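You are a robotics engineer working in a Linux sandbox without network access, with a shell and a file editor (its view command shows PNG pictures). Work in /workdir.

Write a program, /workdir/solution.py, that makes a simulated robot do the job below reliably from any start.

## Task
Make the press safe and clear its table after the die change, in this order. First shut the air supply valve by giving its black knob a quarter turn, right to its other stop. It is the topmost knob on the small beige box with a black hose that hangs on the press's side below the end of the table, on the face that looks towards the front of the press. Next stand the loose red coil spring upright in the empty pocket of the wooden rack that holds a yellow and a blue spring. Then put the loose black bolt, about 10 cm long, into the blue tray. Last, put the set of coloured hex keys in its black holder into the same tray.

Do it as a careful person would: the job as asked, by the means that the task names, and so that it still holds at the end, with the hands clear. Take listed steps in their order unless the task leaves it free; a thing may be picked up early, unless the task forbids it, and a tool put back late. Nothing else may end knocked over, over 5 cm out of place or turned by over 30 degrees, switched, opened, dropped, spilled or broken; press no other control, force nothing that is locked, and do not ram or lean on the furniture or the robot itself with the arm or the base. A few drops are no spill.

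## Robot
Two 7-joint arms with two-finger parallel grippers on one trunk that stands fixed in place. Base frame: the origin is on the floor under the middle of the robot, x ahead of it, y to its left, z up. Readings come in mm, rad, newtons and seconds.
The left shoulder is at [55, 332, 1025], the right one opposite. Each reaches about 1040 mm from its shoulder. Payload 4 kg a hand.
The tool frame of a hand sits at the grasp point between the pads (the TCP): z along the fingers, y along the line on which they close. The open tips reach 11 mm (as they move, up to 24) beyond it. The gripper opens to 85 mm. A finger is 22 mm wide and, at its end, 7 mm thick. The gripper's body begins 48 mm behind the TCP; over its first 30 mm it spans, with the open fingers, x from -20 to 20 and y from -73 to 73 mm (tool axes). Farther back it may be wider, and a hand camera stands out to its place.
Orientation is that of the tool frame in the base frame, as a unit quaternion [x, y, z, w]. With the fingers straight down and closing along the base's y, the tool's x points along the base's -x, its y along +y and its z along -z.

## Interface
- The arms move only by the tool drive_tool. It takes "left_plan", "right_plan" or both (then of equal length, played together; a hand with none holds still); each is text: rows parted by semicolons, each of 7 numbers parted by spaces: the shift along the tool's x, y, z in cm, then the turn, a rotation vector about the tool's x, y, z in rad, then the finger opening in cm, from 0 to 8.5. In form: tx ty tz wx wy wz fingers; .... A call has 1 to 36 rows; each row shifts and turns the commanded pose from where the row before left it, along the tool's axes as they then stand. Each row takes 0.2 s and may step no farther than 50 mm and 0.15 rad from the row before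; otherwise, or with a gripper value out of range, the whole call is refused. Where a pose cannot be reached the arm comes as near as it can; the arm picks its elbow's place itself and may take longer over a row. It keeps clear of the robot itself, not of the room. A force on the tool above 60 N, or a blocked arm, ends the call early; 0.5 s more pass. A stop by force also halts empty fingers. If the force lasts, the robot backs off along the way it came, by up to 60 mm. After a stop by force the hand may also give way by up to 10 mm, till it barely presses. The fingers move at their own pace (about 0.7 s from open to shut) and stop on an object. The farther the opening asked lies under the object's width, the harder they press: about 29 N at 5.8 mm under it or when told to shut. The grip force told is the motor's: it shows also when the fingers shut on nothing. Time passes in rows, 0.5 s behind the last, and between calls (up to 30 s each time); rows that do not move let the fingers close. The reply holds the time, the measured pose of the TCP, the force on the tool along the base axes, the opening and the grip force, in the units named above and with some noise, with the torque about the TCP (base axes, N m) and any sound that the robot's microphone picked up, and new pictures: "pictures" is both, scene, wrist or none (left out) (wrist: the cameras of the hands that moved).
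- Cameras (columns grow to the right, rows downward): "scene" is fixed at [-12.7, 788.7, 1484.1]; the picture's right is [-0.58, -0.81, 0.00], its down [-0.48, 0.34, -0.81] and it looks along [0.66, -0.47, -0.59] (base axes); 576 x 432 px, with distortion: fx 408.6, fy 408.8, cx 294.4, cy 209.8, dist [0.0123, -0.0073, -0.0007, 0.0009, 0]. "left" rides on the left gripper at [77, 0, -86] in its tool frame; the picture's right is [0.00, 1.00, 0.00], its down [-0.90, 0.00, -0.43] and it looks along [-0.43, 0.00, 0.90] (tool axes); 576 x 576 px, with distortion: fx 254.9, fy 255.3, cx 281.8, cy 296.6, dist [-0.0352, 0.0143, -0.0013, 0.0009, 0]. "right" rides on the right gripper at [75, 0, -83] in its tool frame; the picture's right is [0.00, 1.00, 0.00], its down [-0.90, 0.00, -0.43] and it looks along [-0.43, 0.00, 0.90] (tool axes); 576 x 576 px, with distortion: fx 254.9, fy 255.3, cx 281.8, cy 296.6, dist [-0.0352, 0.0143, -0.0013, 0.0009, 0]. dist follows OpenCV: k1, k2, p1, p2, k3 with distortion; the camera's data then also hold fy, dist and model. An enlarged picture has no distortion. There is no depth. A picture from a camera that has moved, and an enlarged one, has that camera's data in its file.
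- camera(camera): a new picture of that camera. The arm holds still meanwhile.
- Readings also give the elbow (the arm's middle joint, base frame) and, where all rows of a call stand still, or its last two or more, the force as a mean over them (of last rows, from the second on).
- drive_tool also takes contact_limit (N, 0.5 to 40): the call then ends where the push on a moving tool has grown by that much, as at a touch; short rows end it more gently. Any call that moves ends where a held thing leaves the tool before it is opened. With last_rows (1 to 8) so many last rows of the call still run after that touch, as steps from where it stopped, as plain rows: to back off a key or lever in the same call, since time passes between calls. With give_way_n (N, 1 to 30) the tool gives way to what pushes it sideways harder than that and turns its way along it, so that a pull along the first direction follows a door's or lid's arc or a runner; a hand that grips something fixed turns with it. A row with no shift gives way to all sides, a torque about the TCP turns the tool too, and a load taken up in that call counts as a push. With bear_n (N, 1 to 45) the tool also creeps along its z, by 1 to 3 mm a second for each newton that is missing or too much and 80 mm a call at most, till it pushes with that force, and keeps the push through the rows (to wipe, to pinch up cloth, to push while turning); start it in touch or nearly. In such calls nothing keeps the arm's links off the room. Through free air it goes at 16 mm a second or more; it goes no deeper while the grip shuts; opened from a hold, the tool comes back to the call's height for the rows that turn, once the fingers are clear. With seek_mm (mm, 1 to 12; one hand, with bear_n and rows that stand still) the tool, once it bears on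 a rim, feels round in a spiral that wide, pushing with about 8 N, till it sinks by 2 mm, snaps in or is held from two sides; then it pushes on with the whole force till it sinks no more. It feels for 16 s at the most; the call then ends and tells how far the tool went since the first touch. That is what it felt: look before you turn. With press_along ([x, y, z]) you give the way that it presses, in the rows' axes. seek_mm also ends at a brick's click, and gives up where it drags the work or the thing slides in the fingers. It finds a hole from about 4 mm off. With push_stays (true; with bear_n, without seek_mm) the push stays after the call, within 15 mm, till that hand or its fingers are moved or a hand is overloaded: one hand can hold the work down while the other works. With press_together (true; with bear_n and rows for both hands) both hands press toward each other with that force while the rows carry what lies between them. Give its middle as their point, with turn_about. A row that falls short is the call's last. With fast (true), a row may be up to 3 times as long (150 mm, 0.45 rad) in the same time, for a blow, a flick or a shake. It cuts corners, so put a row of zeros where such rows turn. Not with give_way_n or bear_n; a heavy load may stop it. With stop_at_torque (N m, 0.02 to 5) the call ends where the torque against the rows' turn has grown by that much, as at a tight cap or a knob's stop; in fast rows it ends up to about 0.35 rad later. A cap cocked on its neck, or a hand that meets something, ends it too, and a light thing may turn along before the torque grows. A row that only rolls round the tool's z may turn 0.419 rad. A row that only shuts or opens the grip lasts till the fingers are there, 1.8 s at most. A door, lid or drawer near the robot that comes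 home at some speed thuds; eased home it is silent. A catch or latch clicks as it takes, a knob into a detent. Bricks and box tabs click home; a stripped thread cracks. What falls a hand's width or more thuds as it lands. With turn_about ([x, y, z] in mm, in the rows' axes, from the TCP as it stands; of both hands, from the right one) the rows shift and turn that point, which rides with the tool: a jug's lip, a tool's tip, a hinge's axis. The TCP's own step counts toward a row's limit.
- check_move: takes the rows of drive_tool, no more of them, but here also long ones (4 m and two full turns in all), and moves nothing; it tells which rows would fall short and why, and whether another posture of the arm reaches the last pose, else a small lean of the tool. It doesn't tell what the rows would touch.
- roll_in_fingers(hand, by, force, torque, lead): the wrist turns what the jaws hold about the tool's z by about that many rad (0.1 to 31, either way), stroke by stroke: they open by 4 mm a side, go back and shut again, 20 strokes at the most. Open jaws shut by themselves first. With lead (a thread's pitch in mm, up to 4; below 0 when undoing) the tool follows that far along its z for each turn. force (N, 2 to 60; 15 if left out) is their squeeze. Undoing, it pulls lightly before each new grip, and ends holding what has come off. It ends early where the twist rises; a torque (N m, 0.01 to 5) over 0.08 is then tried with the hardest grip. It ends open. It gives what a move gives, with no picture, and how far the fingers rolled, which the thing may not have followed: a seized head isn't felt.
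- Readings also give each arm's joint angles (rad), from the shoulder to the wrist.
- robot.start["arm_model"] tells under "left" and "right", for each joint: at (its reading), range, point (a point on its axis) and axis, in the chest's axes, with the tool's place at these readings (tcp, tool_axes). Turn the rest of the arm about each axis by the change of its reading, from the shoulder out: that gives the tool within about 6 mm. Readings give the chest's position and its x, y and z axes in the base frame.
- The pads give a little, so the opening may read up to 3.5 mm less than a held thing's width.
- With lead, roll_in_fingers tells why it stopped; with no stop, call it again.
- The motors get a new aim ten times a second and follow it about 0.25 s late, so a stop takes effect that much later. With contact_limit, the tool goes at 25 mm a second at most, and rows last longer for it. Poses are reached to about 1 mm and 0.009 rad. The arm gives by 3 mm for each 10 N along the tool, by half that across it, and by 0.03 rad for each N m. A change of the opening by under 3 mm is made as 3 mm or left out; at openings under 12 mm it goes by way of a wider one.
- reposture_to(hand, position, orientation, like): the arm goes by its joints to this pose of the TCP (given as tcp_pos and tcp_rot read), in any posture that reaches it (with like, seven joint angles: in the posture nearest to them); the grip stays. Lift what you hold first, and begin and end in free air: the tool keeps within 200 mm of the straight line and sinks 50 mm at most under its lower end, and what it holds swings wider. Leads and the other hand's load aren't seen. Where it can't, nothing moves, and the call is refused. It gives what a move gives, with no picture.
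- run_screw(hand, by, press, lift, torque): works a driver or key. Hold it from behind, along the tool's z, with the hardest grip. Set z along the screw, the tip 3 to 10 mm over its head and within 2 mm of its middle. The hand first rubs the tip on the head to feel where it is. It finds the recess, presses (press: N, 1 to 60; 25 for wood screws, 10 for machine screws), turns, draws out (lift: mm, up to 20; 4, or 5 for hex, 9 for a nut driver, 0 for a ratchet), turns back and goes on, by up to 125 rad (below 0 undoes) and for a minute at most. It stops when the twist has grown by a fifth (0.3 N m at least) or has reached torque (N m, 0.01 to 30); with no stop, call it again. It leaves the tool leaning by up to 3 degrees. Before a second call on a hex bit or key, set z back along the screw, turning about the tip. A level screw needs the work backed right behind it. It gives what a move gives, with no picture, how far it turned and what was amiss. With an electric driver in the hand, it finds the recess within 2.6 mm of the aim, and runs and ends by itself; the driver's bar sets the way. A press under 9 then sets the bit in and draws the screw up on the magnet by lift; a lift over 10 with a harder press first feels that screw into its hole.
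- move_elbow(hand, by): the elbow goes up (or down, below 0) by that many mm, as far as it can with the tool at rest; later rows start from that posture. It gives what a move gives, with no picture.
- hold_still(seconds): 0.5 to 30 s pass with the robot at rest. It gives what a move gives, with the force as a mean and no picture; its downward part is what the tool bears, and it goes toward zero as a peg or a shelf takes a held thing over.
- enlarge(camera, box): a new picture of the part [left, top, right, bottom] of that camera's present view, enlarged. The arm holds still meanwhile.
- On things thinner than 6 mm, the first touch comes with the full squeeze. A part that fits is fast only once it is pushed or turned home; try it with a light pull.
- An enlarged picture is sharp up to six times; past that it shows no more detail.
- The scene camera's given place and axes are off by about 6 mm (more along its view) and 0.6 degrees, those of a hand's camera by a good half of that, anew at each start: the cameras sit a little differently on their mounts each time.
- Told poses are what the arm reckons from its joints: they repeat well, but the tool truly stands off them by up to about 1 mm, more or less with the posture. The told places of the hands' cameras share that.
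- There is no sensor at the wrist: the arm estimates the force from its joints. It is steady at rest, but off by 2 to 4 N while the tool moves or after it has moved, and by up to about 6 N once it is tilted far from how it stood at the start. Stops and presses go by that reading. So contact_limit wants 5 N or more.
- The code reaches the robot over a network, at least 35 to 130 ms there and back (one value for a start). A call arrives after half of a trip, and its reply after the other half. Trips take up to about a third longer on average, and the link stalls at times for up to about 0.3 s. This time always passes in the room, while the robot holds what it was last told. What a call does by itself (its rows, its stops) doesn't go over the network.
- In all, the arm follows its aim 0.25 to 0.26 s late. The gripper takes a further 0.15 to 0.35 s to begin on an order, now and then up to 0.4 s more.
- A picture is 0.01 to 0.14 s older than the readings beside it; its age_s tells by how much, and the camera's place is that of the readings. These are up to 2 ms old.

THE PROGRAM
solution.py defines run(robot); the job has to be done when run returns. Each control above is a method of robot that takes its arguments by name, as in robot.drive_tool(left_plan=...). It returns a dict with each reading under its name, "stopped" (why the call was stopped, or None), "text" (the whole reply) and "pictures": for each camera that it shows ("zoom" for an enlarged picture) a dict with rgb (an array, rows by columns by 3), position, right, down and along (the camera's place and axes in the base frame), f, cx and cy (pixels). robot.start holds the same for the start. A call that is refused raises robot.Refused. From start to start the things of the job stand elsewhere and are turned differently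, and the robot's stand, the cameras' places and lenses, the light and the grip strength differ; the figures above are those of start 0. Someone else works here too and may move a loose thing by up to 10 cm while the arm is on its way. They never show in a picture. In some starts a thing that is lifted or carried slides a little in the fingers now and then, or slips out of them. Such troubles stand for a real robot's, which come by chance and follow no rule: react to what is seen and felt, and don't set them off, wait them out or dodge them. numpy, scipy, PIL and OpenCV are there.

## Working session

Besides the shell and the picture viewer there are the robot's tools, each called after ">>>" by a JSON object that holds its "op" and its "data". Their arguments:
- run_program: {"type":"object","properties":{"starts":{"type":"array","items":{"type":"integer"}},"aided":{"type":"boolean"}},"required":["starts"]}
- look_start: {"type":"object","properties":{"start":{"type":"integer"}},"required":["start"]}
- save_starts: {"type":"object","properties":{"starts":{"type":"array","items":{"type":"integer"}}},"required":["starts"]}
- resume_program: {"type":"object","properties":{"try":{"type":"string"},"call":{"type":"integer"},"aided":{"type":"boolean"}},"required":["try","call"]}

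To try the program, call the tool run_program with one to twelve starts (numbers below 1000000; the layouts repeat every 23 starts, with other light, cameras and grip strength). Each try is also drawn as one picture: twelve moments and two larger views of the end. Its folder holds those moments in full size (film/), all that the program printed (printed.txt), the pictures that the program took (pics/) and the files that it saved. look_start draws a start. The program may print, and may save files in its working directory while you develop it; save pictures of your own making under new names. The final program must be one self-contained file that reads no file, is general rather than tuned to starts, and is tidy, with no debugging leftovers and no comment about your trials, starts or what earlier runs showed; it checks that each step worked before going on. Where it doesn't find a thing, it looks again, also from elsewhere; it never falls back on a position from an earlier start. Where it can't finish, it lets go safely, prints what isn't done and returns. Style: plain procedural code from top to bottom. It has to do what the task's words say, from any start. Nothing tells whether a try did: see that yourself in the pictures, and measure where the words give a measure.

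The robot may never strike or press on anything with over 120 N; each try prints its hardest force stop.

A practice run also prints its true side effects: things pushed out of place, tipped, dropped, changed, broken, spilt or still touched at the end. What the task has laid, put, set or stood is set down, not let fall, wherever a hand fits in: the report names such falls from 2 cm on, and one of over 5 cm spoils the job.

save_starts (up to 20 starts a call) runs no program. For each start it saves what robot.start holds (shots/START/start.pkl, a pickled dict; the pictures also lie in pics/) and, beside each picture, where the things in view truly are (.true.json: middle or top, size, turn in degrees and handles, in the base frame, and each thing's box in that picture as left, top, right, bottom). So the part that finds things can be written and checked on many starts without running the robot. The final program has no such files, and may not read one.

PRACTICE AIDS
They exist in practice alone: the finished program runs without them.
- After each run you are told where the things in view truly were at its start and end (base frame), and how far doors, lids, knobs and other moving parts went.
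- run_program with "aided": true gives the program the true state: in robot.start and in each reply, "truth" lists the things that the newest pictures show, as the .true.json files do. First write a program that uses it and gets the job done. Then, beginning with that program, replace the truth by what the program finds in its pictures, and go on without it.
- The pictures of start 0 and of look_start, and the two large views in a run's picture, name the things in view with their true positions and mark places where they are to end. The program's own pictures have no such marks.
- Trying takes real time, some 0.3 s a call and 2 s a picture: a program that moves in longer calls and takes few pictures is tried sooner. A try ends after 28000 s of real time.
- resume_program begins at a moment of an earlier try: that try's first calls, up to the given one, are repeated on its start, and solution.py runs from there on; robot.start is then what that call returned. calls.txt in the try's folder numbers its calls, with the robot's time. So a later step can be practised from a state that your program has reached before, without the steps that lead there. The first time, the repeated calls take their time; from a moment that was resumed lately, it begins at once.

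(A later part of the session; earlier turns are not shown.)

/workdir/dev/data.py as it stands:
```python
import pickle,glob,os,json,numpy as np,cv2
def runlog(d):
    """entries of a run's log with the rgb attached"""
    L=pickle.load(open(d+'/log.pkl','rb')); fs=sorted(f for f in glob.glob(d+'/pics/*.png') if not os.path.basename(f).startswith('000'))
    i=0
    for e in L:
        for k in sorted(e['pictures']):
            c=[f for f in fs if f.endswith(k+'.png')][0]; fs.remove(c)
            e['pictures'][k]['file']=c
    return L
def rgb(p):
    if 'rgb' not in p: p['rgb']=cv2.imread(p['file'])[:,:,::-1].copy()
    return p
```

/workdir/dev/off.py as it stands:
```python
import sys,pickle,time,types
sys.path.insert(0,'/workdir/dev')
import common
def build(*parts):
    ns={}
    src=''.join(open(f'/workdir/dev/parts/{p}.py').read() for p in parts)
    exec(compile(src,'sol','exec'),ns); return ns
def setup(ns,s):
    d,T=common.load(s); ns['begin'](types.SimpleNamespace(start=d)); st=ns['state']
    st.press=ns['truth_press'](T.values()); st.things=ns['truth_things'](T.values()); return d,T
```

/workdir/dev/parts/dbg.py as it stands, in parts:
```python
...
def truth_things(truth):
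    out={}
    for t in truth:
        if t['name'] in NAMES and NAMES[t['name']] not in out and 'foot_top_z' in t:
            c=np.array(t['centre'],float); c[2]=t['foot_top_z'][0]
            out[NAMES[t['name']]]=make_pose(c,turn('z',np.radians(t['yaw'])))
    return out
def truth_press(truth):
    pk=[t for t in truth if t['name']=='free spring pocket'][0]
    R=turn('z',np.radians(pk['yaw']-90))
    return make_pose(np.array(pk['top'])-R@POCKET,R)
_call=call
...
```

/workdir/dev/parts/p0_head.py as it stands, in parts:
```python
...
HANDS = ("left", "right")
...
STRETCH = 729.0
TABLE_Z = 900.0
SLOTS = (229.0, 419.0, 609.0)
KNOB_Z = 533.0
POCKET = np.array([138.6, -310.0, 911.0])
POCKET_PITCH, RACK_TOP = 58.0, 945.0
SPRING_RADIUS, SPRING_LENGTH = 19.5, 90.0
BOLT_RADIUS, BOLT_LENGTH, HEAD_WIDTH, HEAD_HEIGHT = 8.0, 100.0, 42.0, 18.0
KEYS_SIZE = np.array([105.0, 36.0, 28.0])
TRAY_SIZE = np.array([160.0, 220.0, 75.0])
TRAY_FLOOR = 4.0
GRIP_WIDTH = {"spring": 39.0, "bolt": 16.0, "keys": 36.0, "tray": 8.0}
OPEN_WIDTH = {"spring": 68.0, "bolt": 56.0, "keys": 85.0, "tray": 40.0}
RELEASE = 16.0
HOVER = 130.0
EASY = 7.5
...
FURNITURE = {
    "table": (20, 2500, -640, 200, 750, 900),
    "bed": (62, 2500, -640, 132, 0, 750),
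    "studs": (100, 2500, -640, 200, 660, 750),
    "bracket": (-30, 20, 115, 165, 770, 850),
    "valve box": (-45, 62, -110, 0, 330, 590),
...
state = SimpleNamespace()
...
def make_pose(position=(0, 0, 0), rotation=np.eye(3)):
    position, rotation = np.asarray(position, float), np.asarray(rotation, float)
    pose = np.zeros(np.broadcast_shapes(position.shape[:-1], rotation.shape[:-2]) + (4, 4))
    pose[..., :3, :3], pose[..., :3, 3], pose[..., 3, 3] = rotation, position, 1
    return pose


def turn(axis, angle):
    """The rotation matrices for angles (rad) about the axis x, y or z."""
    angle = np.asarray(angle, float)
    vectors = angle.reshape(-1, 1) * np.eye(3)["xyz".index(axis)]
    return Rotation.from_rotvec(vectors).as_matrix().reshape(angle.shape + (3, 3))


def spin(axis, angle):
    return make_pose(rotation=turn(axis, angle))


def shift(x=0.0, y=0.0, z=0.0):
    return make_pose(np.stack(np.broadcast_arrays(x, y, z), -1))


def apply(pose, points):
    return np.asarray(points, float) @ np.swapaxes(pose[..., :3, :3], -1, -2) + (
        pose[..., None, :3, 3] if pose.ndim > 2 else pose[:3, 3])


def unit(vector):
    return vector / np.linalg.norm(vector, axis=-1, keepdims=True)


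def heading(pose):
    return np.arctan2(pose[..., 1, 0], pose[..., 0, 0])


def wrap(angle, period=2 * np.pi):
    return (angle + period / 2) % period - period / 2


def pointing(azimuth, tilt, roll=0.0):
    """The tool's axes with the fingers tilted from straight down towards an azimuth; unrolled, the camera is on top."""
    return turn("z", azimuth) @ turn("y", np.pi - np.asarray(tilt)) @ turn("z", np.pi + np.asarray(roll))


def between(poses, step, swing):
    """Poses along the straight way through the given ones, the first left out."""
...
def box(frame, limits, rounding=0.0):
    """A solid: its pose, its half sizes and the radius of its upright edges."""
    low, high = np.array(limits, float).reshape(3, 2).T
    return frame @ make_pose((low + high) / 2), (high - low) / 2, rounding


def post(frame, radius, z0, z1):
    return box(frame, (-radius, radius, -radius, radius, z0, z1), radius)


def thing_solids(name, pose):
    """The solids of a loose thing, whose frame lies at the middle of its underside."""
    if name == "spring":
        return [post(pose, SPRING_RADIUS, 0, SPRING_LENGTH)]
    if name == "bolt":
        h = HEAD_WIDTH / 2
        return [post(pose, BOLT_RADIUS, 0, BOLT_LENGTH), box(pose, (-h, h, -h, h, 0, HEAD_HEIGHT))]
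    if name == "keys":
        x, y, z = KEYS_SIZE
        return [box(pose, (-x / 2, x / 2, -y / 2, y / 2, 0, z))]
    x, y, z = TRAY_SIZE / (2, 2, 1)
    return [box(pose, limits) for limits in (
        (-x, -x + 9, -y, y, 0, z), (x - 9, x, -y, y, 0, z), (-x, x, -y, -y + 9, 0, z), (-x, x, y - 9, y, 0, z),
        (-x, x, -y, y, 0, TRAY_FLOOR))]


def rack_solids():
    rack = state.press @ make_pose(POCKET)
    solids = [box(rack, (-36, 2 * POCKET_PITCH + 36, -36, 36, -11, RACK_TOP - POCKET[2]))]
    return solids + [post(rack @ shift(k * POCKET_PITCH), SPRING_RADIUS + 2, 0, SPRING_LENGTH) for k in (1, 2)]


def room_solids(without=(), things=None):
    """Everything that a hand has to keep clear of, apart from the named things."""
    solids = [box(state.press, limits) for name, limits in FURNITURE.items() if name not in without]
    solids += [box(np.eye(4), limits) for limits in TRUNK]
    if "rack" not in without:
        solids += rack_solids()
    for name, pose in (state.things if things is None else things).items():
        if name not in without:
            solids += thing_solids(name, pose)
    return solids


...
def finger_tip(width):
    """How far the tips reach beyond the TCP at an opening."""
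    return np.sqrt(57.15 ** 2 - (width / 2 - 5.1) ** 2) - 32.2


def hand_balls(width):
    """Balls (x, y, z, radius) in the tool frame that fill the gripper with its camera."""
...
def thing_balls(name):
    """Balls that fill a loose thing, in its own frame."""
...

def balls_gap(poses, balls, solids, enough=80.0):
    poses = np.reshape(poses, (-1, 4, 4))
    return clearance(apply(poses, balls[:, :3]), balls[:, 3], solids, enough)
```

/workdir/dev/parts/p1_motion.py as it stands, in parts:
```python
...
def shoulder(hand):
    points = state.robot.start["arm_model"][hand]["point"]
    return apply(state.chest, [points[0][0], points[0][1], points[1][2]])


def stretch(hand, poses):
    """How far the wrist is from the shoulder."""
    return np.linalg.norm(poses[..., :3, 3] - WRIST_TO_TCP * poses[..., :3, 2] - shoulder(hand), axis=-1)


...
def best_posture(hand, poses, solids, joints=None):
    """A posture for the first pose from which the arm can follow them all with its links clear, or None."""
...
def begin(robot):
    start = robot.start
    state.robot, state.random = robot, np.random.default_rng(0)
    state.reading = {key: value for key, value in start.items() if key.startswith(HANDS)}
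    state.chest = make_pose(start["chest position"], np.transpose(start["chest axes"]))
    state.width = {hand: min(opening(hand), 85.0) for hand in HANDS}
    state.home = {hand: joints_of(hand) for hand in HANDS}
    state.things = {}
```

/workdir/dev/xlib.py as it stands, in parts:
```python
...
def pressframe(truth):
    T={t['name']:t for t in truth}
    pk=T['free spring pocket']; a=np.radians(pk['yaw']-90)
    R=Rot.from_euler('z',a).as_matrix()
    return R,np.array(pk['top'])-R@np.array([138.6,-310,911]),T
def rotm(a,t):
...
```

View /workdir/dev/t.png

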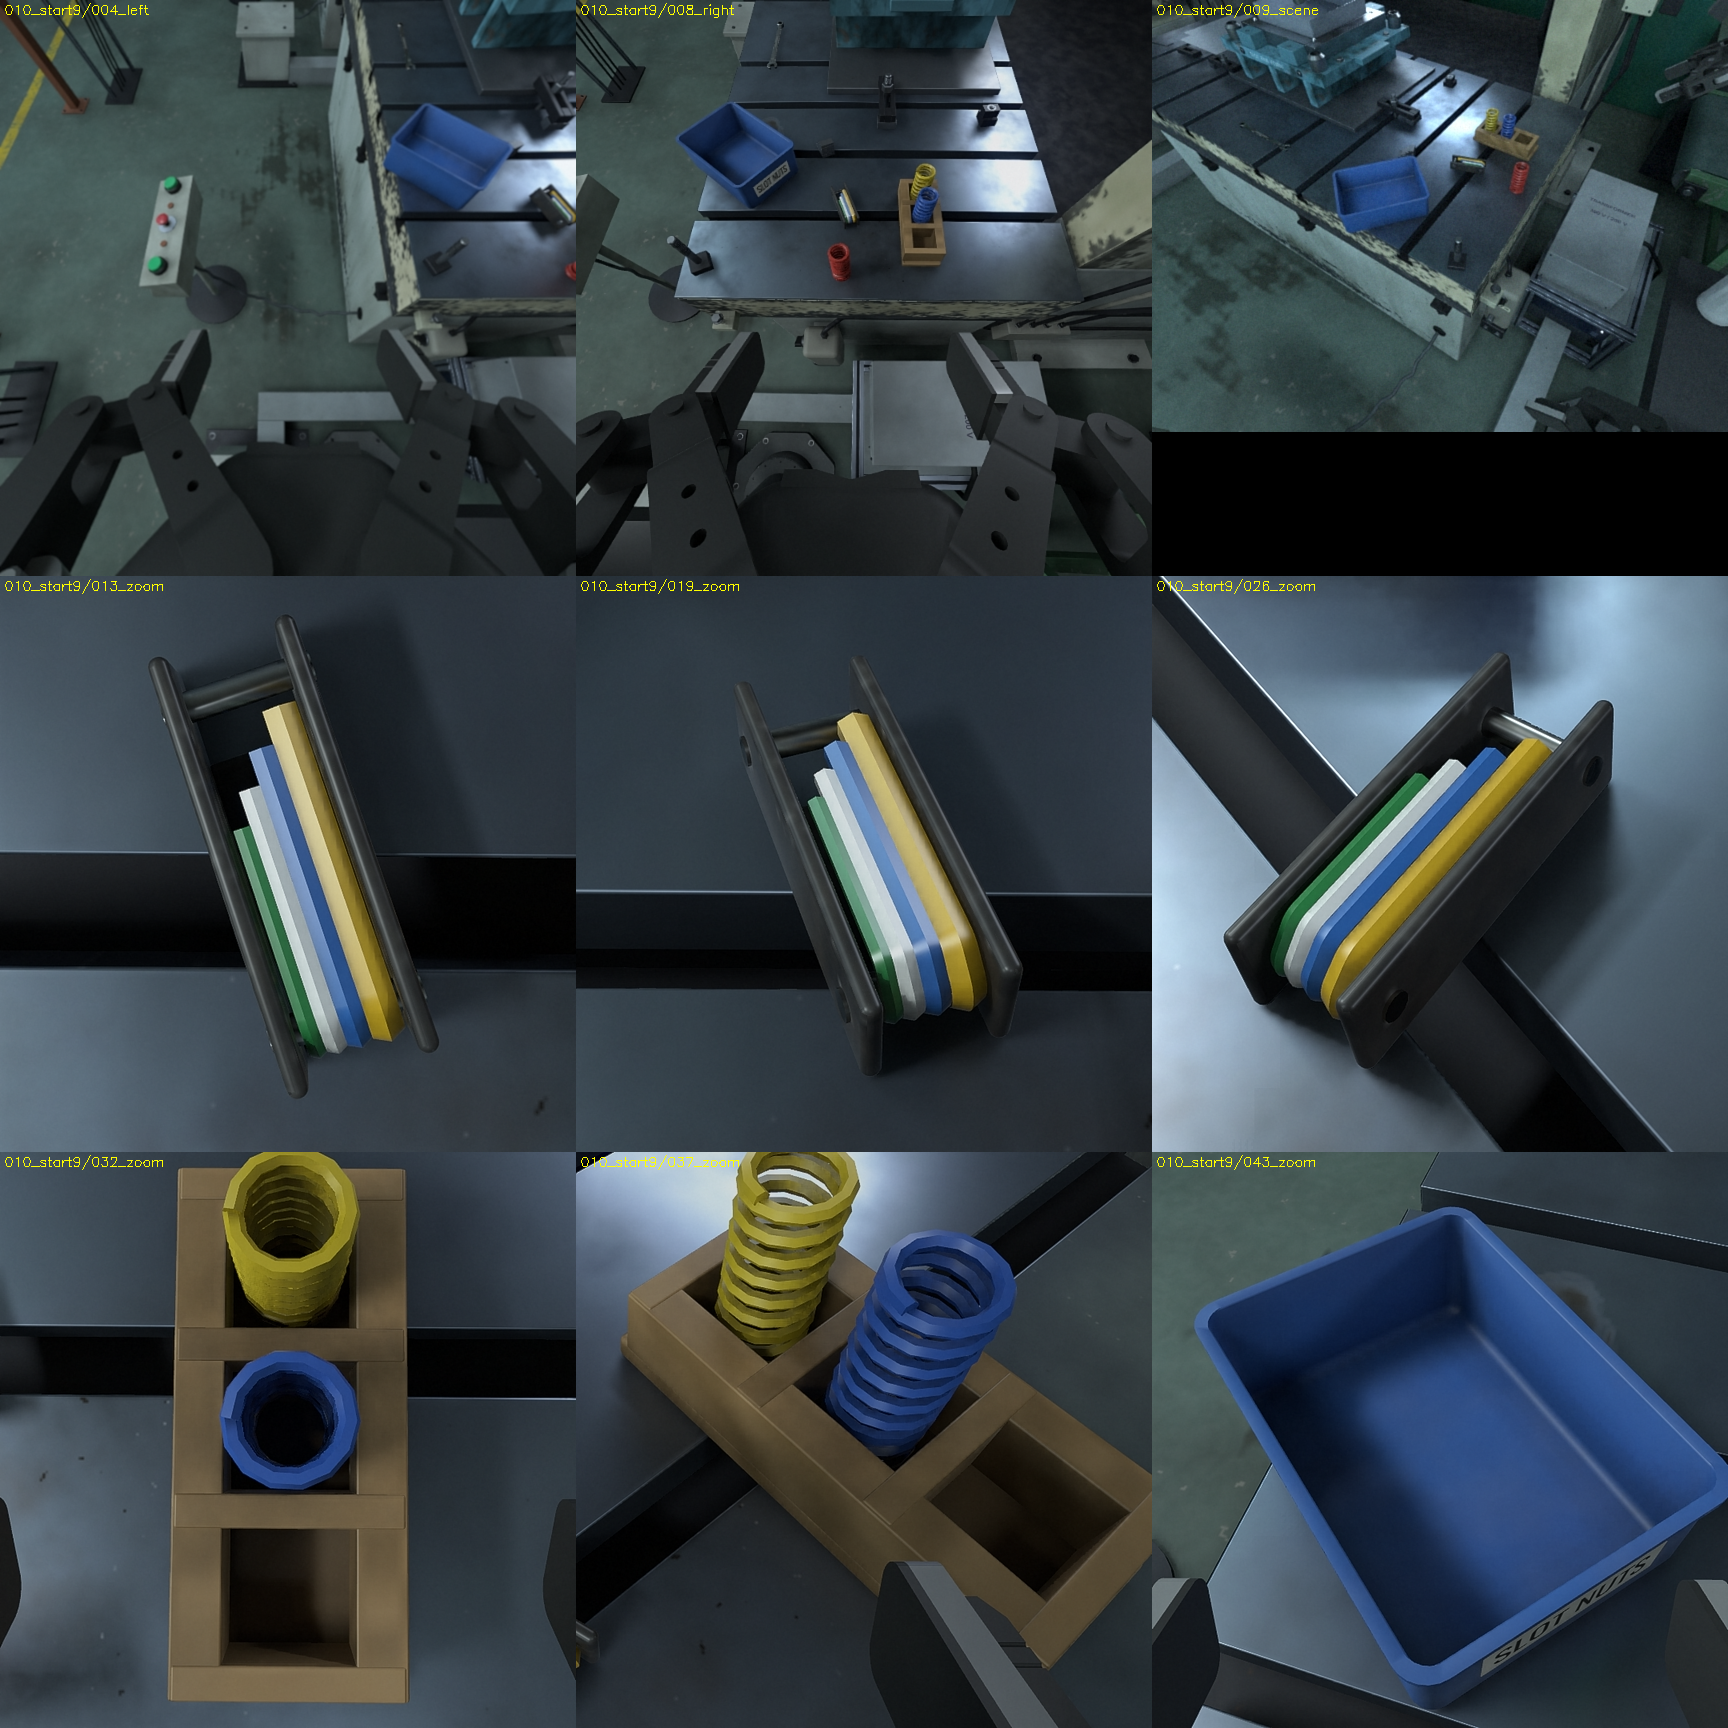

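```bash
cd /workdir/dev; python3 - <<'EOF'
from data import *
seen={}
for d in glob.glob('../runs/009_start[69]')+glob.glob('../runs/010*'):
    for e in runlog(d):
        for t in e['truth']: seen.setdefault(t['name'],t)
for k,t in seen.items(): print(k,{a:b for a,b in t.items() if a not in('name','box')})
EOF
```

```text
air supply valve {'centre': [576.0, -137.0, 533.0], 'handles': [[576.0, -126.0, 533.0]], 'moves': 'turns', 'axis': [0.0, -1.0, 0.0], 'pivot': [576.0, -150.0, 533.0], 'now': 45.0, 'shut_open': [-45.0, 45.0]}
die spring {'centre': [656.0, -294.0, 945.0], 'size': [39.0, 39.0, 90.0], 'yaw': -2.0, 'tilt': 0, 'foot_top_z': [900.0, 990.0]}
free spring pocket {'top': [714.0, -460.0, 911.0], 'size': [44.0, 44.0], 'yaw': 90.0}
short slot bolt {'centre': [674.0, 5.0, 950.0], 'size': [42.0, 42.0, 100.0], 'yaw': -65.0, 'tilt': 0, 'foot_top_z': [900.0, 1000.0]}
parts tray {'centre': [943.0, -48.0, 937.0], 'size': [160.0, 220.0, 75.0], 'yaw': -40.0, 'tilt': 0, 'foot_top_z': [900.0, 975.0]}
hex key set {'centre': [818.0, -297.0, 914.0], 'size': [105.0, 36.0, 28.0], 'yaw': 19.0, 'tilt': 0, 'foot_top_z': [900.0, 928.0]}
spring rack {'centre': [772.0, -460.0, 922.0], 'size': [200.0, 82.0, 45.0], 'yaw': 180.0, 'tilt': 0, 'foot_top_z': [900.0, 945.0]}
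small step block {'centre': [1006.0, -240.0, 917.0], 'size': [51.0, 32.0, 34.0], 'yaw': -155.0, 'tilt': 0, 'foot_top_z': [900.0, 934.0]}
rear heel block {'centre': [1095.0, -400.0, 909.0], 'size': [30.0, 50.0, 18.0], 'yaw': 180.0, 'tilt': 0, 'foot_top_z': [900.0, 918.0]}
rear die strap {'centre': [1210.0, -350.0, 928.0], 'size': [160.0, 42.0, 20.0], 'yaw': 180.0, 'tilt': 0, 'foot_top_z': [918.0, 938.0]}
clamp nut {'centre': [1226.0, -350.0, 946.0], 'size': [28.0, 25.0, 16.0], 'yaw': 180.0, 'tilt': 0, 'foot_top_z': [938.0, 954.0]}
slot nut {'centre': [1165.0, -620.0, 918.0], 'size': [42.0, 40.0, 36.0], 'yaw': -172.0, 'tilt': 0, 'foot_top_z': [900.0, 936.0]}
```

```bash
cd /workdir/dev; python3 - <<'EOF'
import re
p=open('parts/p0_head.py').read()
p=p.replace('''POCKET = np.array([138.6, -310.0, 911.0])
POCKET_PITCH, RACK_TOP = 58.0, 945.0
''','''RACK_SIZE = np.array([200.0, 82.0, 45.0])
POCKET_PITCH, POCKET_WIDTH, POCKET_FLOOR = 58.0, 44.0, 11.5
''')
p=p.replace('''GRIP_WIDTH = {"spring": 39.0, "bolt": 16.0, "keys": 36.0, "tray": 8.0}
OPEN_WIDTH = {"spring": 68.0, "bolt": 56.0, "keys": 85.0, "tray": 40.0}
RELEASE = 16.0
''','''RELEASE = 16.0
''')
p=p.replace('''    x, y, z = TRAY_SIZE / (2, 2, 1)
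    return [box(pose, limits) for limits in (''','''    if name == "rack":
        x, y, z = RACK_SIZE / (2, 2, 1)
        springs = [pose @ shift(k * POCKET_PITCH, 0, POCKET_FLOOR) for k in (0, 1)]
        return [box(pose, (-x, x, -y, y, 0, z))] + [post(at, SPRING_RADIUS + 2, 0, SPRING_LENGTH) for at in springs]
    x, y, z = TRAY_SIZE / (2, 2, 1)
    return [box(pose, limits) for limits in (''')
p=re.sub(r'def rack_solids\(\):.*?\n\n\n','',p,flags=re.S)
p=p.replace('''    if "rack" not in without:
        solids += rack_solids()
''','')
open('parts/p0_head.py','w').write(p)
d=open('parts/dbg.py').read()
d=d.replace('''    return out
def truth_press''','''        if t['name']=='free spring pocket':
            out['rack']=make_pose(t['top'],turn('z',np.radians(t['yaw']-90)))@shift(POCKET_PITCH,0,-11)
    return out
def truth_press''').replace("R@POCKET","R@np.array([138.6,-310,911])")
open('parts/dbg.py','w').write(d)
EOF
cat > parts/p3_plan.py <<'EOF'
# ---------------------------------------------------------------- planning a pick and a place

def grid(*axes):
    return [values.ravel() for values in np.meshgrid(*axes, indexing="ij")]


def stands(name, pose):
    """Whether a long thing stands on its end."""
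    return abs(pose[2, 0 if name == "keys" else 2]) > 0.8


def footing(name, pose):
    """The level frame under the middle of a thing; x runs along the thing where that lies."""
    balls = thing_balls(name)
    centres = apply(pose, balls[:, :3])
    along = pose[:3, 0 if (name == "keys") != stands(name, pose) else 2]
    return make_pose((*middle(name, pose)[:2], (centres[:, 2] - balls[:, 3]).min()), turn("z", np.arctan2(along[1], along[0])))


def grips(name, pose, skew):
    """Ways to take a thing: the tool's poses in the thing's frame before and after the fingers shut, their openings
    at those times, a cost, and a number that is the same for grips that hold the thing alike. The shutting fingers
    may turn a lying thing by up to skew."""
    frame, ends, askew = footing(name, pose), (0, np.pi), 0
    if name == "tray":
        side, along, tilt, roll = grid(np.arange(4), np.linspace(-1, 1, 7), np.radians(np.arange(-65, 66, 10)), ends)
        out, run = np.where(side % 2, TRAY_SIZE[0], TRAY_SIZE[1]) / 2, np.where(side % 2, TRAY_SIZE[1], TRAY_SIZE[0]) / 2
        width, frame = 6.0, pose
        spot = spin("z", side * np.pi / 2) @ shift(along * (run - 40), out - 5, TRAY_SIZE[2] - 6)
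        cost, kinds = 0.5 * np.abs(along) + np.abs(tilt), np.arange(len(side))
    elif stands(name, pose):
        azimuth, tilt, roll = grid(np.radians(np.arange(0, 360, 90 if name == "keys" else 10)),
                                   np.radians(np.arange(10, 71, 5)), [0])
        width = {"spring": 2 * SPRING_RADIUS, "bolt": 2 * BOLT_RADIUS, "keys": KEYS_SIZE[1]}[name]
        spot = spin("z", azimuth) @ shift(z=2 * (middle(name, pose)[2] - frame[2, 3]) - 20)
        cost, kinds = 0.5 * np.abs(tilt - 0.5), tilt
    else:
        leans = [0] if name == "keys" else np.radians((0, -15, 15, -28, 28))
        end, along, lean, askew, tilt, roll = grid(ends, (-32, -16, 0, 16), leans, np.radians(np.arange(-skew, skew + 1, 10)),
                                                   np.radians(np.arange(0, 66, 5)), ends)
        width = {"spring": 2 * SPRING_RADIUS, "bolt": 2 * BOLT_RADIUS, "keys": KEYS_SIZE[1 + (abs(pose[2, 1]) > 0.7)]}[name]
        axis = middle(name, pose)[2] - frame[2, 3]
        lift = np.maximum(4 + 12 * np.cos(tilt) + 11 * np.sin(tilt) - axis, 0) + 0.3 * width * np.abs(lean)
        spot = spin("z", end) @ shift(along, 0, axis) @ spin("x", lean) @ shift(z=lift)
        cost = 4 * askew ** 2 + np.abs(along) / 30 + 0.5 * tilt + 2 * np.abs(lean)
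        kinds = np.round(1000 * along + 100 * tilt + 100 * roll + 7 * lean + (name == "bolt") * end, 2)
    spot, pad = np.linalg.inv(pose) @ frame @ spot, shift(z=12 - finger_tip(width))
    return SimpleNamespace(before=spot @ make_pose(rotation=pointing(askew, tilt, roll)) @ pad,
                           after=spot @ make_pose(rotation=pointing(0, tilt, roll)) @ pad,
                           open=min(width + 28 + (skew > 10) * 22, 85), shut=width, cost=cost, kinds=kinds)


def backed(tools, length):
    """Tool poses on the way back from a grip, which runs between straight up and back along the fingers."""
    return make_pose(unit((0, 0, 1) - tools[..., :3, 2]) * length) @ tools


def tool_cost(hand, tools, widths, solids):
    """How awkward and how tight each tool pose is, with its way in; infinite where it is out of reach or touches."""
    cost = np.full(len(tools), np.inf)
    reach = stretch(hand, tools)
    outward = unit((tools[:, :3, 3] - shoulder(hand)) * (1, 1, 0))
    facing = np.sum(outward * (tools[:, :3, 2] + tools[:, :3, 0]), 1)
    rows = np.flatnonzero((reach < STRETCH) & (reach > 330) & (facing > -0.8) & (tools[:, 2, 2] < -0.2))
    gaps = np.full(len(tools), 20.0)
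    for width, back in [(width, 0) for width in widths] + [(widths[0], back) for back in (15, 35, 60, 90)]:
        gaps[rows] = np.minimum(gaps[rows], balls_gap(backed(tools[rows], back), hand_balls(width), solids, 20.0))
        rows = rows[gaps[rows] > 3]
    cost[rows] = (12 / gaps + np.maximum(reach - 690, 0) / 30 + 0.7 * (1.4 - facing))[rows]
    return cost


def pick_costs(name, hand, ways, things):
    """The cost of each grip on a thing where it is."""
    picks, solids = things[name] @ ways.before, room_solids((name, "table"), things) + thing_solids(name, things[name])
    cost = ways.cost + tool_cost(hand, picks, (ways.open,), solids)
    rows = np.flatnonzero(np.isfinite(cost))
    table = [box(state.press, FURNITURE["table"])]
    cost[rows[balls_gap(picks[rows], hand_balls(ways.shut), table) < 2]] = np.inf
    return cost


def load_balls(name, grip, width):
    """Balls in the tool frame that fill the hand and the thing that it holds."""
    load = thing_balls(name)
    load[:, :3] = apply(np.linalg.inv(grip), load[:, :3])
    return np.vstack([hand_balls(width), load])


def carry_way(hand, balls, pick, place, solids):
    """The lowest clear way for a loaded tool from its pose to above a place, or None."""
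    for rise in range(0, 170, 10):
        height = max(pick[2, 3], place[2, 3]) + rise
        way = [pick, shift(z=height - pick[2, 3]) @ pick, shift(z=height - place[2, 3]) @ place]
        if stretch(hand, np.array(way)).max() > STRETCH + 3:
            return None
        if balls_gap(between([way[1], *way[1:]], 12, 0.1), balls, solids, 25.0).min() > 18:
            return way
    return None


def riders(things):
    return [name for name in ("bolt", "keys") if in_tray(name, things)]


def plan_move(name, goals, goal_cost, things, skew=0):
    """The best way to take a thing from where it is to one of the goal poses, or None."""
    if not len(goals):
        return None
    ways, best = grips(name, things[name], skew), None
    others = room_solids((name, "table", *(riders(things) if name == "tray" else ())), things)
    for hand in HANDS:
        picks, cost = things[name] @ ways.before, pick_costs(name, hand, ways, things) + 0.3 * (hand != state.busy)
        order = np.argsort(cost)[:np.isfinite(cost).sum()]
        for index in order[np.sort(np.unique(ways.kinds[order], return_index=True)[1])][:40]:
            if best and cost[index] + goal_cost.min() + 0.6 > best.cost:
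                break
            places = goals @ ways.after[index]
            total = cost[index] + goal_cost + tool_cost(hand, places, (ways.shut + RELEASE, ways.shut), others)
            for choice in np.argsort(total)[:3]:
                if not np.isfinite(total[choice]) or best and total[choice] >= best.cost - 0.1:
                    break
                way = [picks[index]] if name == "tray" else carry_way(
                    hand, load_balls(name, ways.after[index], ways.shut), picks[index], places[choice], room_solids((name,), things))
                if way is None:
                    continue
                poses = [backed(picks[index], HOVER), *way, places[choice], backed(places[choice], 90)]
                joints = best_posture(hand, poses, room_solids((name,), things))
                if joints is not None:
                    best = SimpleNamespace(name=name, hand=hand, before=ways.before[index], after=ways.after[index],
                                           open=ways.open, shut=ways.shut, goal=goals[choice], joints=joints, cost=total[choice])
                    break
    return best


def pocket(things):
    return things["rack"] @ shift(-POCKET_PITCH, 0, POCKET_FLOOR)


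def pocket_goals(things):
    """The poses in which the spring stands in the free pocket, on either end, and their costs."""
    goals = pocket(things) @ spin("z", np.radians(np.arange(0, 360, 5)))
    goals = np.concatenate([goals, goals @ shift(z=SPRING_LENGTH) @ spin("x", np.pi)])
    return goals, np.zeros(len(goals))


def tray_goals(name, things):
    """Poses in which a thing rests on the tray's floor, clear of its walls and of what is in it, and their costs."""
    x, y, yaw = grid(np.arange(-48, 49, 12), np.arange(-75, 76, 15), np.radians(np.arange(0, 360, 10)))
    rest = np.linalg.inv(footing(name, things[name])) @ things[name]
    goals = things["tray"] @ make_pose(np.column_stack([x, y, 0 * x + TRAY_FLOOR]), turn("z", yaw)) @ rest
    solids = thing_solids("tray", things["tray"])[:4]
    solids += [solid for other in ("bolt", "keys") if other != name for solid in thing_solids(other, things[other])]
    gaps = balls_gap(goals, thing_balls(name), solids, 25.0)
    cost = 20 / np.maximum(gaps, 1)
    if name == "bolt":
        cost += (75 - np.abs(y)) / 10 + (48 - np.abs(x)) / 60
    return goals[gaps > 7], cost[gaps > 7]


def tray_pulls(things):
    """The states of the table after the tray is drawn towards the robot by more and more."""
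    room = apply(np.linalg.inv(state.press), things["tray"][:3, 3])[0] - FURNITURE["table"][0] - 105
    for pull, side in product(np.arange(room % 55 + 55, room + 1, 55), (0, -0.25)):
        move = make_pose(state.press[:3, :3] @ (-pull, side * pull, 0))
        yield {name: move @ pose if name in ("tray", *riders(things)) else pose for name, pose in things.items()}


def staging_goals(name, things):
    """Free places on the table, clear of its slots and of the tray's way, where a hand can take a thing steeply."""
    x, y, yaw = grid(np.arange(90, 340, 25), np.arange(-220, -70, 25), np.radians(np.arange(0, 360, 15)))
    frames = state.press @ make_pose(np.column_stack([x, y, 0 * x + TABLE_Z]), turn("z", yaw))
    goals = frames @ np.linalg.inv(footing(name, things[name])) @ things[name]
    solids = room_solids((name, "table"), things)
    solids += [solid for pulled in list(tray_pulls(things))[::2] for solid in thing_solids("tray", pulled["tray"])]
    slots = [box(state.press, (x - 5, x + 5, -640, 200, 800, 1000)) for x in (15, *SLOTS)]
    gaps = balls_gap(goals, thing_balls(name), solids + slots, 50.0)
    moved = np.linalg.norm(goals - things[name], axis=(1, 2)) > 30
    cost = np.min([tool_cost(hand, frames @ make_pose((0, 0, 30), pointing(end, tilt)), (64,), solids) + 3 * tilt
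                   for hand, end, tilt in product(HANDS, (0, np.pi), (0.25, 0.45, 0.6))], 0) + 20 / np.maximum(gaps, 1)
    good = (gaps > 12) & moved & np.isfinite(cost)
    return goals[good], cost[good]


def plan_tray_pull(name, things):
    """A move of the tray towards the robot after which a hand can set a thing down in it, or None."""
    solids = room_solids(("tray", "table", *riders(things)), things)
    for pulled in tray_pulls(things):
        if balls_gap(between([things["tray"], pulled["tray"]], 20, 1), thing_balls("tray"), solids)[1:].min() < 4:
            continue
        onward = plan_move(name, *tray_goals(name, pulled), pulled, 10)
        plan = onward and onward.cost < EASY and plan_move("tray", pulled["tray"][None], np.zeros(1), things)
        if plan:
            return plan
    return None


def plan_nudge(name, things):
    """A push on one end of a lying thing that swings it round till a hand can take it, or None."""
    frame, balls, pose = footing(name, things[name]), hand_balls(0), things[name]
    others, ways = room_solids((name, "table"), things), grips(name, pose, 20)
    best = None
    for end, side, angle in product((1, -1), (1, -1), np.radians((25, 45, 65, 85))):
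        pivot = frame @ shift(-25 * end)
        swings = pivot @ spin("z", np.linspace(0, angle, 6) * end * side) @ np.linalg.inv(pivot)
        if balls_gap(swings[1:] @ pose, thing_balls(name), others).min() < 1:
            continue
        gain = angle + min(pick_costs(name, hand, ways, {**things, name: swings[-1] @ pose}).min() for hand in HANDS)
        spots = (swings @ frame @ shift(38 * end, -side * ways.shut / 2))[:, :3, 3]
        pushes = side * (swings @ frame)[:, :3, 1]
        for hand, aside, tilt in product(HANDS, (0, -0.25, 0.25, -0.5, 0.5), np.radians((20, 35, 45, 52, 58, 64))):
            if gain >= (best.cost if best else np.inf):
                break
            out = spots[-1] - shoulder(hand)
            rotation = pointing(np.arctan2(out[1], out[0]) + aside, tilt)
            centres = balls[:, :3] @ rotation.T
            height = 3 - (centres[:, 2] - balls[:, 3]).min()
            low = centres[:, 2] + height < KEYS_SIZE[2]
            front = centres[low][np.argmax(pushes @ centres[low].T + balls[low, 3], axis=1)] * (1, 1, 0) + 4 * pushes
            way = make_pose(np.vstack([spots[0] - front[0] - 16 * pushes[0], spots - front]) + (0, 0, height), rotation)
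            if stretch(hand, way).max() > STRETCH:
                continue
            cost = gain + tool_cost(hand, way[:1], (0,), others + thing_solids(name, pose))[0]
            cost += 12 / max(balls_gap(way, balls, others, 20.0).min() - 3, 0.01)
            if cost < (best.cost if best else 40):
                joints = best_posture(hand, [backed(way[0], HOVER), *way, backed(way[-1], 90)], others)
                if joints is not None:
                    best = SimpleNamespace(name=name, hand=hand, way=np.linalg.inv(pose) @ way, joints=joints, cost=cost,
                                           goal=swings[-1] @ pose)
    return best


def in_tray(name, things):
    """Whether the middle of a thing lies within the tray's walls and below its rim."""
    place = apply(np.linalg.inv(things["tray"]), middle(name, things[name]))
    return bool(np.all(np.abs(place) < TRAY_SIZE / (2, 2, 1) - (12, 12, 0)))


EOF
python3 - <<'EOF'
p=open('/workdir/dev/parts/p0_head.py').read()
p=p.replace('''def balls_gap(''','''def middle(name, pose):
    length = {"spring": SPRING_LENGTH, "bolt": BOLT_LENGTH, "keys": KEYS_SIZE[2], "tray": TRAY_SIZE[2], "rack": RACK_SIZE[2]}
    return pose[..., :3, 3] + pose[..., :3, 2] * length[name] / 2


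def balls_gap(''')
open('/workdir/dev/parts/p0_head.py','w').write(p)
p=open('/workdir/dev/parts/p1_motion.py').read()
p=p.replace("    state.things = {}\n","    state.things, state.busy = {}, None\n")
open('/workdir/dev/parts/p1_motion.py','w').write(p)
EOF
cat > t4.py <<'EOF'
from off import *
ns=build('p0_head','p1_motion','p3_plan','dbg'); globals().update(ns)
def desc(name,p,things):
    if not p: return 'NONE'
    pk=things[name]@p.before; pl=p.goal@p.after
    rad=lambda T:np.degrees(wrap(np.arctan2(T[1,2],T[0,2])-np.arctan2(*(T[:2,3]-shoulder(p.hand)[:2])[::-1])))
    g=np.linalg.inv(things['tray'])@p.goal
    sk=np.degrees(Rotation.from_matrix((np.linalg.inv(p.before)@p.after)[:3,:3]).magnitude())
    return f"{p.hand[0]} c{p.cost:.1f} t{np.degrees(np.arccos(-pk[2,2])):.0f} az{rad(pk):.0f}/{rad(pl):.0f} sk{sk:.0f} str{stretch(p.hand,pk):.0f}/{stretch(p.hand,pl):.0f}"
def keys_loop(th):
    out=''
    for it in range(7):
        p=plan_move('keys',*tray_goals('keys',th),th,10)
        if p and p.cost<EASY: return out+' KEYS '+desc('keys',p,th)
        p=plan_tray_pull('keys',th)
        if p:
            out+=f" PULL{np.linalg.norm(p.goal-th['tray']):.0f} "+desc('tray',p,th); M=p.goal@np.linalg.inv(th['tray']); th['tray']=p.goal; th['bolt']=M@th['bolt']; continue
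        g=staging_goals('keys',th)
        p=plan_move('keys',*g,th,10) or plan_move('keys',*g,th,30)
        if p:
            out+=' STAGE '+desc('keys',p,th); th['keys']=p.goal; continue
        p=plan_nudge('keys',th)
        if not p: return out+' FAILED'
        out+=f" NUDGE {p.hand[0]} c{p.cost:.1f} t{np.degrees(np.arccos(-(th['keys']@p.way[0])[2,2])):.0f} {np.degrees(wrap(heading(p.goal)-heading(th['keys']))):.0f}"; th['keys']=p.goal
    return out+' LOOP'
if __name__=='__main__':
  for s in map(int,sys.argv[1:]):
    setup(ns,s); t=time.time(); th=state.things
    p=plan_move('spring',*pocket_goals(th),th); th['spring']=p.goal
    p=plan_move('bolt',*tray_goals('bolt',th),th); th['bolt']=p.goal
    print(s,keys_loop(th),round(time.time()-t),flush=True)
EOF
(python3 t4.py $(seq 0 2 22) > o1.txt 2>&1 &  python3 t4.py $(seq 1 2 22) > o2.txt 2>&1; wait); sort -n o1.txt o2.txt
```

```text
0  STAGE l c8.6 t40 az17/-10 sk0 str726/475 KEYS l c5.1 t15 az-11/-2 sk0 str594/641 10
1  STAGE l c9.2 t65 az-14/25 sk30 str728/609 PULL182 r c3.9 t65 az-9/-10 sk0 str689/512 KEYS r c6.6 t35 az-24/5 sk0 str551/697 15
2  FAILED 4
3  STAGE r c4.4 t50 az-40/-6 sk0 str678/404 PULL97 r c2.7 t45 az-12/-14 sk0 str688/601 KEYS r c5.1 t30 az-5/-19 sk0 str506/689 18
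4  PULL111 r c3.0 t45 az-9/-11 sk0 str690/589 KEYS r c7.3 t35 az-36/-25 sk10 str674/705 7
5  NUDGE l c4.3 t58 45 STAGE l c5.2 t50 az-28/1 sk10 str703/371 KEYS l c5.5 t35 az1/-14 sk0 str462/690 21
6  FAILED 3
7  KEYS l c5.6 t25 az67/7 sk0 str686/680 3
8  FAILED 4
9  PULL133 l c4.3 t45 az-11/-6 sk0 str708/595 KEYS r c5.8 t30 az17/-11 sk0 str631/700 6
10  KEYS l c5.4 t25 az51/-0 sk0 str601/678 4
11  STAGE r c5.4 t40 az56/-5 sk20 str699/547 PULL140 l c2.9 t55 az10/12 sk0 str679/552 KEYS r c5.1 t35 az-5/-31 sk0 str573/686 8
12  KEYS l c5.1 t20 az7/1 sk0 str675/694 3
13  STAGE r c4.3 t50 az11/-5 sk0 str695/451 PULL162 l c4.9 t65 az8/15 sk0 str718/606 KEYS r c7.4 t40 az-5/-5 sk0 str515/706 15
14  STAGE r c7.7 t55 az-2/-1 sk30 str718/425 PULL139 l c5.2 t65 az26/28 sk0 str725/605 KEYS r c5.6 t35 az-1/-11 sk0 str521/691 8
15  STAGE r c6.2 t40 az59/-5 sk30 str696/499 PULL78 r c2.9 t45 az-13/-14 sk0 str686/614 KEYS r c5.1 t35 az-5/-19 sk0 str525/690 7
16  STAGE r c7.7 t65 az-21/-1 sk10 str721/376 STAGE r c4.1 t15 az-1/10 sk0 str632/636 STAGE r c4.1 t15 az10/-1 sk0 str636/632 STAGE r c4.1 t15 az-1/10 sk0 str632/636 STAGE r c4.1 t15 az10/-1 sk0 str636/632 STAGE r c4.1 t15 az-1/10 sk0 str632/636 STAGE r c4.1 t15 az10/-1 sk0 str636/632 LOOP 62
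17  PULL159 l c2.9 t45 az24/27 sk0 str687/550 KEYS r c5.9 t30 az57/21 sk0 str639/689 5
18  KEYS l c6.2 t30 az74/-13 sk10 str690/680 2
19  KEYS l c5.4 t35 az-9/31 sk0 str696/669 3
20  STAGE r c5.7 t60 az-47/-1 sk10 str687/341 PULL204 r c4.3 t65 az-13/-15 sk0 str701/506 KEYS r c7.1 t40 az-1/-37 sk0 str463/687 15
21  KEYS l c5.4 t30 az1/-26 sk0 str557/683 2
22  NUDGE r c6.1 t52 -45 NUDGE r c7.0 t64 -25 FAILED 14
```

```bash
cd /workdir/dev; cat > t7.py <<'EOF'
from t4 import *
name='keys'
for s in map(int,sys.argv[1:]):
    setup(ns,s); things=th=state.things
    p=plan_move('spring',*pocket_goals(th),th); th['spring']=p.goal
    p=plan_move('bolt',*tray_goals('bolt',th),th); th['bolt']=p.goal
    frame, balls, pose = footing(name, things[name]), hand_balls(0), things[name]
    others, ways = room_solids((name, "table"), things), grips(name, pose, 30)
    print(s,'keys',pose[:2,3],np.degrees(heading(pose)).round(),'rack',th['rack'][:2,3])
    # map of pickability over position/yaw
    for dx in (40,0,-40,-80):
        row=''
        for dy in (60,30,0,-30):
            c=[min(pick_costs(name,h,ways,{**th,name:make_pose(pose[:3,3]+(dx,dy,0),turn('z',np.radians(a)))}).min() for h in HANDS) for a in range(-90,90,15)]
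            row+=''.join('.' if not np.isfinite(v) else str(min(9,int(v))) for v in c)+'  '
        print(f'{dx:4d} ',row)
EOF
python3 t7.py 2 6 8 22
```

```text
2 keys [ 990. -369.] -72.0 rack [ 823. -410.]
  40  ...3211125..  ..4322224...  ...44346....  ............  
   0  ..32121223..  ..3344334...  ............  ............  
 -40  .4211233334.  .4323.......  ............  ............  
 -80  .321112345..  .3223.......  ............  ............  
6 keys [ 985. -222.] -94.0 rack [ 823. -410.]
  40  ........464.  ......32223.  ....6211124.  ....221112..  
   0  ......532234  .....421113.  ...53111123.  ..621111123.  
 -40  ....42211123  ....32111123  ..5311001124  ..3211001124  
 -80  4.4211000112  5.3111001112  .42111001113  .42111001113  
8 keys [ 965. -285.] -104.0 rack [ 823. -360.]
  40  ...32111125.  ..43221123..  ..4332234...  ......35....  
   0  ..321111113.  ..321122234.  ..3235......  ............  
 -40  .43211011224  .4211124435.  .43234......  ............  
 -80  .32110011123  .3211122344.  .32234......  .55.........  
22 keys [ 943. -428.] 49.0 rack [ 772. -460.]
  40  ..32111123..  ..3211113...  .53212234...  ..332335....  
   0  .4211111126.  .332221225..  ...43234....  ..7..46.....  
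 -40  .3211222224.  5323433334..  ............  ............  
 -80  421112454555  43224.......  ............  ............  
```

```bash
cd /workdir/dev; cat > t8.py <<'EOF'
from t4 import *
name='keys'
for s in map(int,sys.argv[1:]):
    setup(ns,s); things=th=state.things
    th['spring']=pocket(th); th['bolt']=th['tray']@shift(0,0,4)
    frame, balls, pose = footing(name, things[name]), hand_balls(0), things[name]
    others, ways = room_solids((name, "table"), things), grips(name, pose, 30)
    print(s)
    for end, side, angle in product((1, -1), (1, -1), np.radians((25, 45, 65, 85))):
        pivot = frame @ shift(-25 * end)
        swings = pivot @ spin("z", np.linspace(0, angle, 6) * end * side) @ np.linalg.inv(pivot)
        g=balls_gap(swings[1:] @ pose, thing_balls(name), others).min()
        gain = min(pick_costs(name, hand, ways, {**things, name: swings[-1] @ pose}).min() for hand in HANDS)
        spots = (swings @ frame @ shift(38 * end, -side * ways.shut / 2))[:, :3, 3]
        pushes = side * (swings @ frame)[:, :3, 1]; res=[]
        for hand, aside, tilt in product(HANDS, (0, -0.25, 0.25, -0.5, 0.5), np.radians((20, 35, 45, 52, 58, 64))):
            out = spots[-1] - shoulder(hand)
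            rotation = pointing(np.arctan2(out[1], out[0]) + aside, tilt)
            centres = balls[:, :3] @ rotation.T
            height = 3 - (centres[:, 2] - balls[:, 3]).min()
            low = centres[:, 2] + height < KEYS_SIZE[2]
            front = centres[low][np.argmax(pushes @ centres[low].T + balls[low, 3], axis=1)] * (1, 1, 0) + 4 * pushes
            way = make_pose(np.vstack([spots[0] - front[0] - 16 * pushes[0], spots - front]) + (0, 0, height), rotation)
            res.append((stretch(hand, way).max(),tool_cost(hand, way[:1], (0,), others + thing_solids(name, pose))[0],balls_gap(way, balls, others, 20.0).min()))
        res=np.array(res); ok=res[res[:,0]<STRETCH]
        print('  ',spots[0][:2].round(),'push',pushes[0][:2].round(1),np.degrees(angle).round(),'gap',g.round(),'gain',gain.round(1),'minstr',res[:,0].min().round(),'n',len(ok),'fin',np.isfinite(ok[:,1]).sum(),'both',(np.isfinite(ok[:,1])&(ok[:,2]>4)).sum())
EOF
python3 t8.py 2 6 8
```

```text
2
   [ 985. -411.] push [1.  0.3] 25.0 gap 41.0 gain inf minstr 652.0 n 14 fin 0 both 0
   [ 985. -411.] push [1.  0.3] 45.0 gap 35.0 gain 5.1 minstr 686.0 n 10 fin 0 both 0
   [ 985. -411.] push [1.  0.3] 65.0 gap 32.0 gain 3.2 minstr 711.0 n 2 fin 0 both 0
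   [ 985. -411.] push [1.  0.3] 85.0 gap 32.0 gain 3.2 minstr 752.0 n 0 fin 0 both 0
   [1019. -400.] push [-1.  -0.3] 25.0 gap 32.0 gain inf minstr 745.0 n 0 fin 0 both 0
   [1019. -400.] push [-1.  -0.3] 45.0 gap 9.0 gain inf minstr 745.0 n 0 fin 0 both 0
   [1019. -400.] push [-1.  -0.3] 65.0 gap -8.0 gain inf minstr 745.0 n 0 fin 0 both 0
   [1019. -400.] push [-1.  -0.3] 85.0 gap -10.0 gain inf minstr 744.0 n 0 fin 0 both 0
   [ 961. -338.] push [1.  0.3] 25.0 gap 49.0 gain inf minstr 624.0 n 18 fin 3 both 3
   [ 961. -338.] push [1.  0.3] 45.0 gap 47.0 gain inf minstr 647.0 n 17 fin 3 both 3
   [ 961. -338.] push [1.  0.3] 65.0 gap 44.0 gain inf minstr 669.0 n 10 fin 1 both 1
   [ 961. -338.] push [1.  0.3] 85.0 gap 43.0 gain inf minstr 702.0 n 4 fin 0 both 0
   [ 995. -327.] push [-1.  -0.3] 25.0 gap 20.0 gain inf minstr 719.0 n 3 fin 0 both 0
   [ 995. -327.] push [-1.  -0.3] 45.0 gap -2.0 gain inf minstr 719.0 n 3 fin 0 both 0
   [ 995. -327.] push [-1.  -0.3] 65.0 gap -5.0 gain inf minstr 720.0 n 3 fin 0 both 0
   [ 995. -327.] push [-1.  -0.3] 85.0 gap -5.0 gain inf minstr 721.0 n 3 fin 0 both 0
6
   [ 964. -259.] push [ 1.  -0.1] 25.0 gap 13.0 gain inf minstr 631.0 n 18 fin 17 both 16
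   [ 964. -259.] push [ 1.  -0.1] 45.0 gap 1.0 gain inf minstr 654.0 n 14 fin 13 both 12
   [ 964. -259.] push [ 1.  -0.1] 65.0 gap -11.0 gain inf minstr 675.0 n 8 fin 8 both 8
   [ 964. -259.] push [ 1.  -0.1] 85.0 gap -24.0 gain 3.5 minstr 719.0 n 1 fin 1 both 1
   [1000. -261.] push [-1.   0.1] 25.0 gap 14.0 gain 3.2 minstr 727.0 n 1 fin 0 both 0
   [1000. -261.] push [-1.   0.1] 45.0 gap 11.0 gain 1.6 minstr 727.0 n 1 fin 0 both 0
   [1000. -261.] push [-1.   0.1] 65.0 gap 10.0 gain 1.1 minstr 728.0 n 1 fin 0 both 0
   [1000. -261.] push [-1.   0.1] 85.0 gap 10.0 gain 1.9 minstr 728.0 n 1 fin 0 both 0
   [ 970. -183.] push [ 1.  -0.1] 25.0 gap -7.0 gain 3.8 minstr 647.0 n 16 fin 16 both 8
   [ 970. -183.] push [ 1.  -0.1] 45.0 gap -17.0 gain 2.3 minstr 677.0 n 10 fin 10 both 0
   [ 970. -183.] push [ 1.  -0.1] 65.0 gap -19.0 gain 1.4 minstr 710.0 n 3 fin 3 both 0
   [ 970. -183.] push [ 1.  -0.1] 85.0 gap -15.0 gain 1.3 minstr 734.0 n 0 fin 0 both 0
   [1006. -185.] push [-1.   0.1] 25.0 gap 27.0 gain inf minstr 741.0 n 0 fin 0 both 0
   [1006. -185.] push [-1.   0.1] 45.0 gap 29.0 gain 4.1 minstr 741.0 n 0 fin 0 both 0
   [1006. -185.] push [-1.   0.1] 65.0 gap 30.0 gain 1.6 minstr 741.0 n 0 fin 0 both 0
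   [1006. -185.] push [-1.   0.1] 85.0 gap 25.0 gain 1.1 minstr 741.0 n 0 fin 0 both 0
8
   [ 938. -318.] push [ 1.  -0.2] 25.0 gap 18.0 gain inf minstr 602.0 n 21 fin 0 both 0
   [ 938. -318.] push [ 1.  -0.2] 45.0 gap 23.0 gain 3.7 minstr 625.0 n 18 fin 0 both 0
   [ 938. -318.] push [ 1.  -0.2] 65.0 gap 28.0 gain 2.8 minstr 647.0 n 15 fin 0 both 0
   [ 938. -318.] push [ 1.  -0.2] 85.0 gap 32.0 gain 2.8 minstr 679.0 n 10 fin 0 both 0
   [ 973. -326.] push [-1.   0.2] 25.0 gap -4.0 gain 4.9 minstr 698.0 n 7 fin 0 both 0
   [ 973. -326.] push [-1.   0.2] 45.0 gap -4.0 gain 3.7 minstr 698.0 n 7 fin 0 both 0
   [ 973. -326.] push [-1.   0.2] 65.0 gap -2.0 gain 3.8 minstr 698.0 n 7 fin 0 both 0
   [ 973. -326.] push [-1.   0.2] 85.0 gap -4.0 gain 2.3 minstr 699.0 n 7 fin 0 both 0
   [ 957. -244.] push [ 1.  -0.2] 25.0 gap 6.0 gain inf minstr 626.0 n 18 fin 13 both 13
   [ 957. -244.] push [ 1.  -0.2] 45.0 gap 6.0 gain inf minstr 660.0 n 14 fin 12 both 10
   [ 957. -244.] push [ 1.  -0.2] 65.0 gap 6.0 gain inf minstr 686.0 n 9 fin 8 both 7
   [ 957. -244.] push [ 1.  -0.2] 85.0 gap 6.0 gain inf minstr 708.0 n 3 fin 3 both 3
   [ 992. -252.] push [-1.   0.2] 25.0 gap 14.0 gain inf minstr 719.0 n 3 fin 0 both 0
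   [ 992. -252.] push [-1.   0.2] 45.0 gap 15.0 gain 3.1 minstr 719.0 n 3 fin 0 both 0
   [ 992. -252.] push [-1.   0.2] 65.0 gap 11.0 gain 3.8 minstr 719.0 n 3 fin 0 both 0
   [ 992. -252.] push [-1.   0.2] 85.0 gap 2.0 gain inf minstr 718.0 n 3 fin 0 both 0
```

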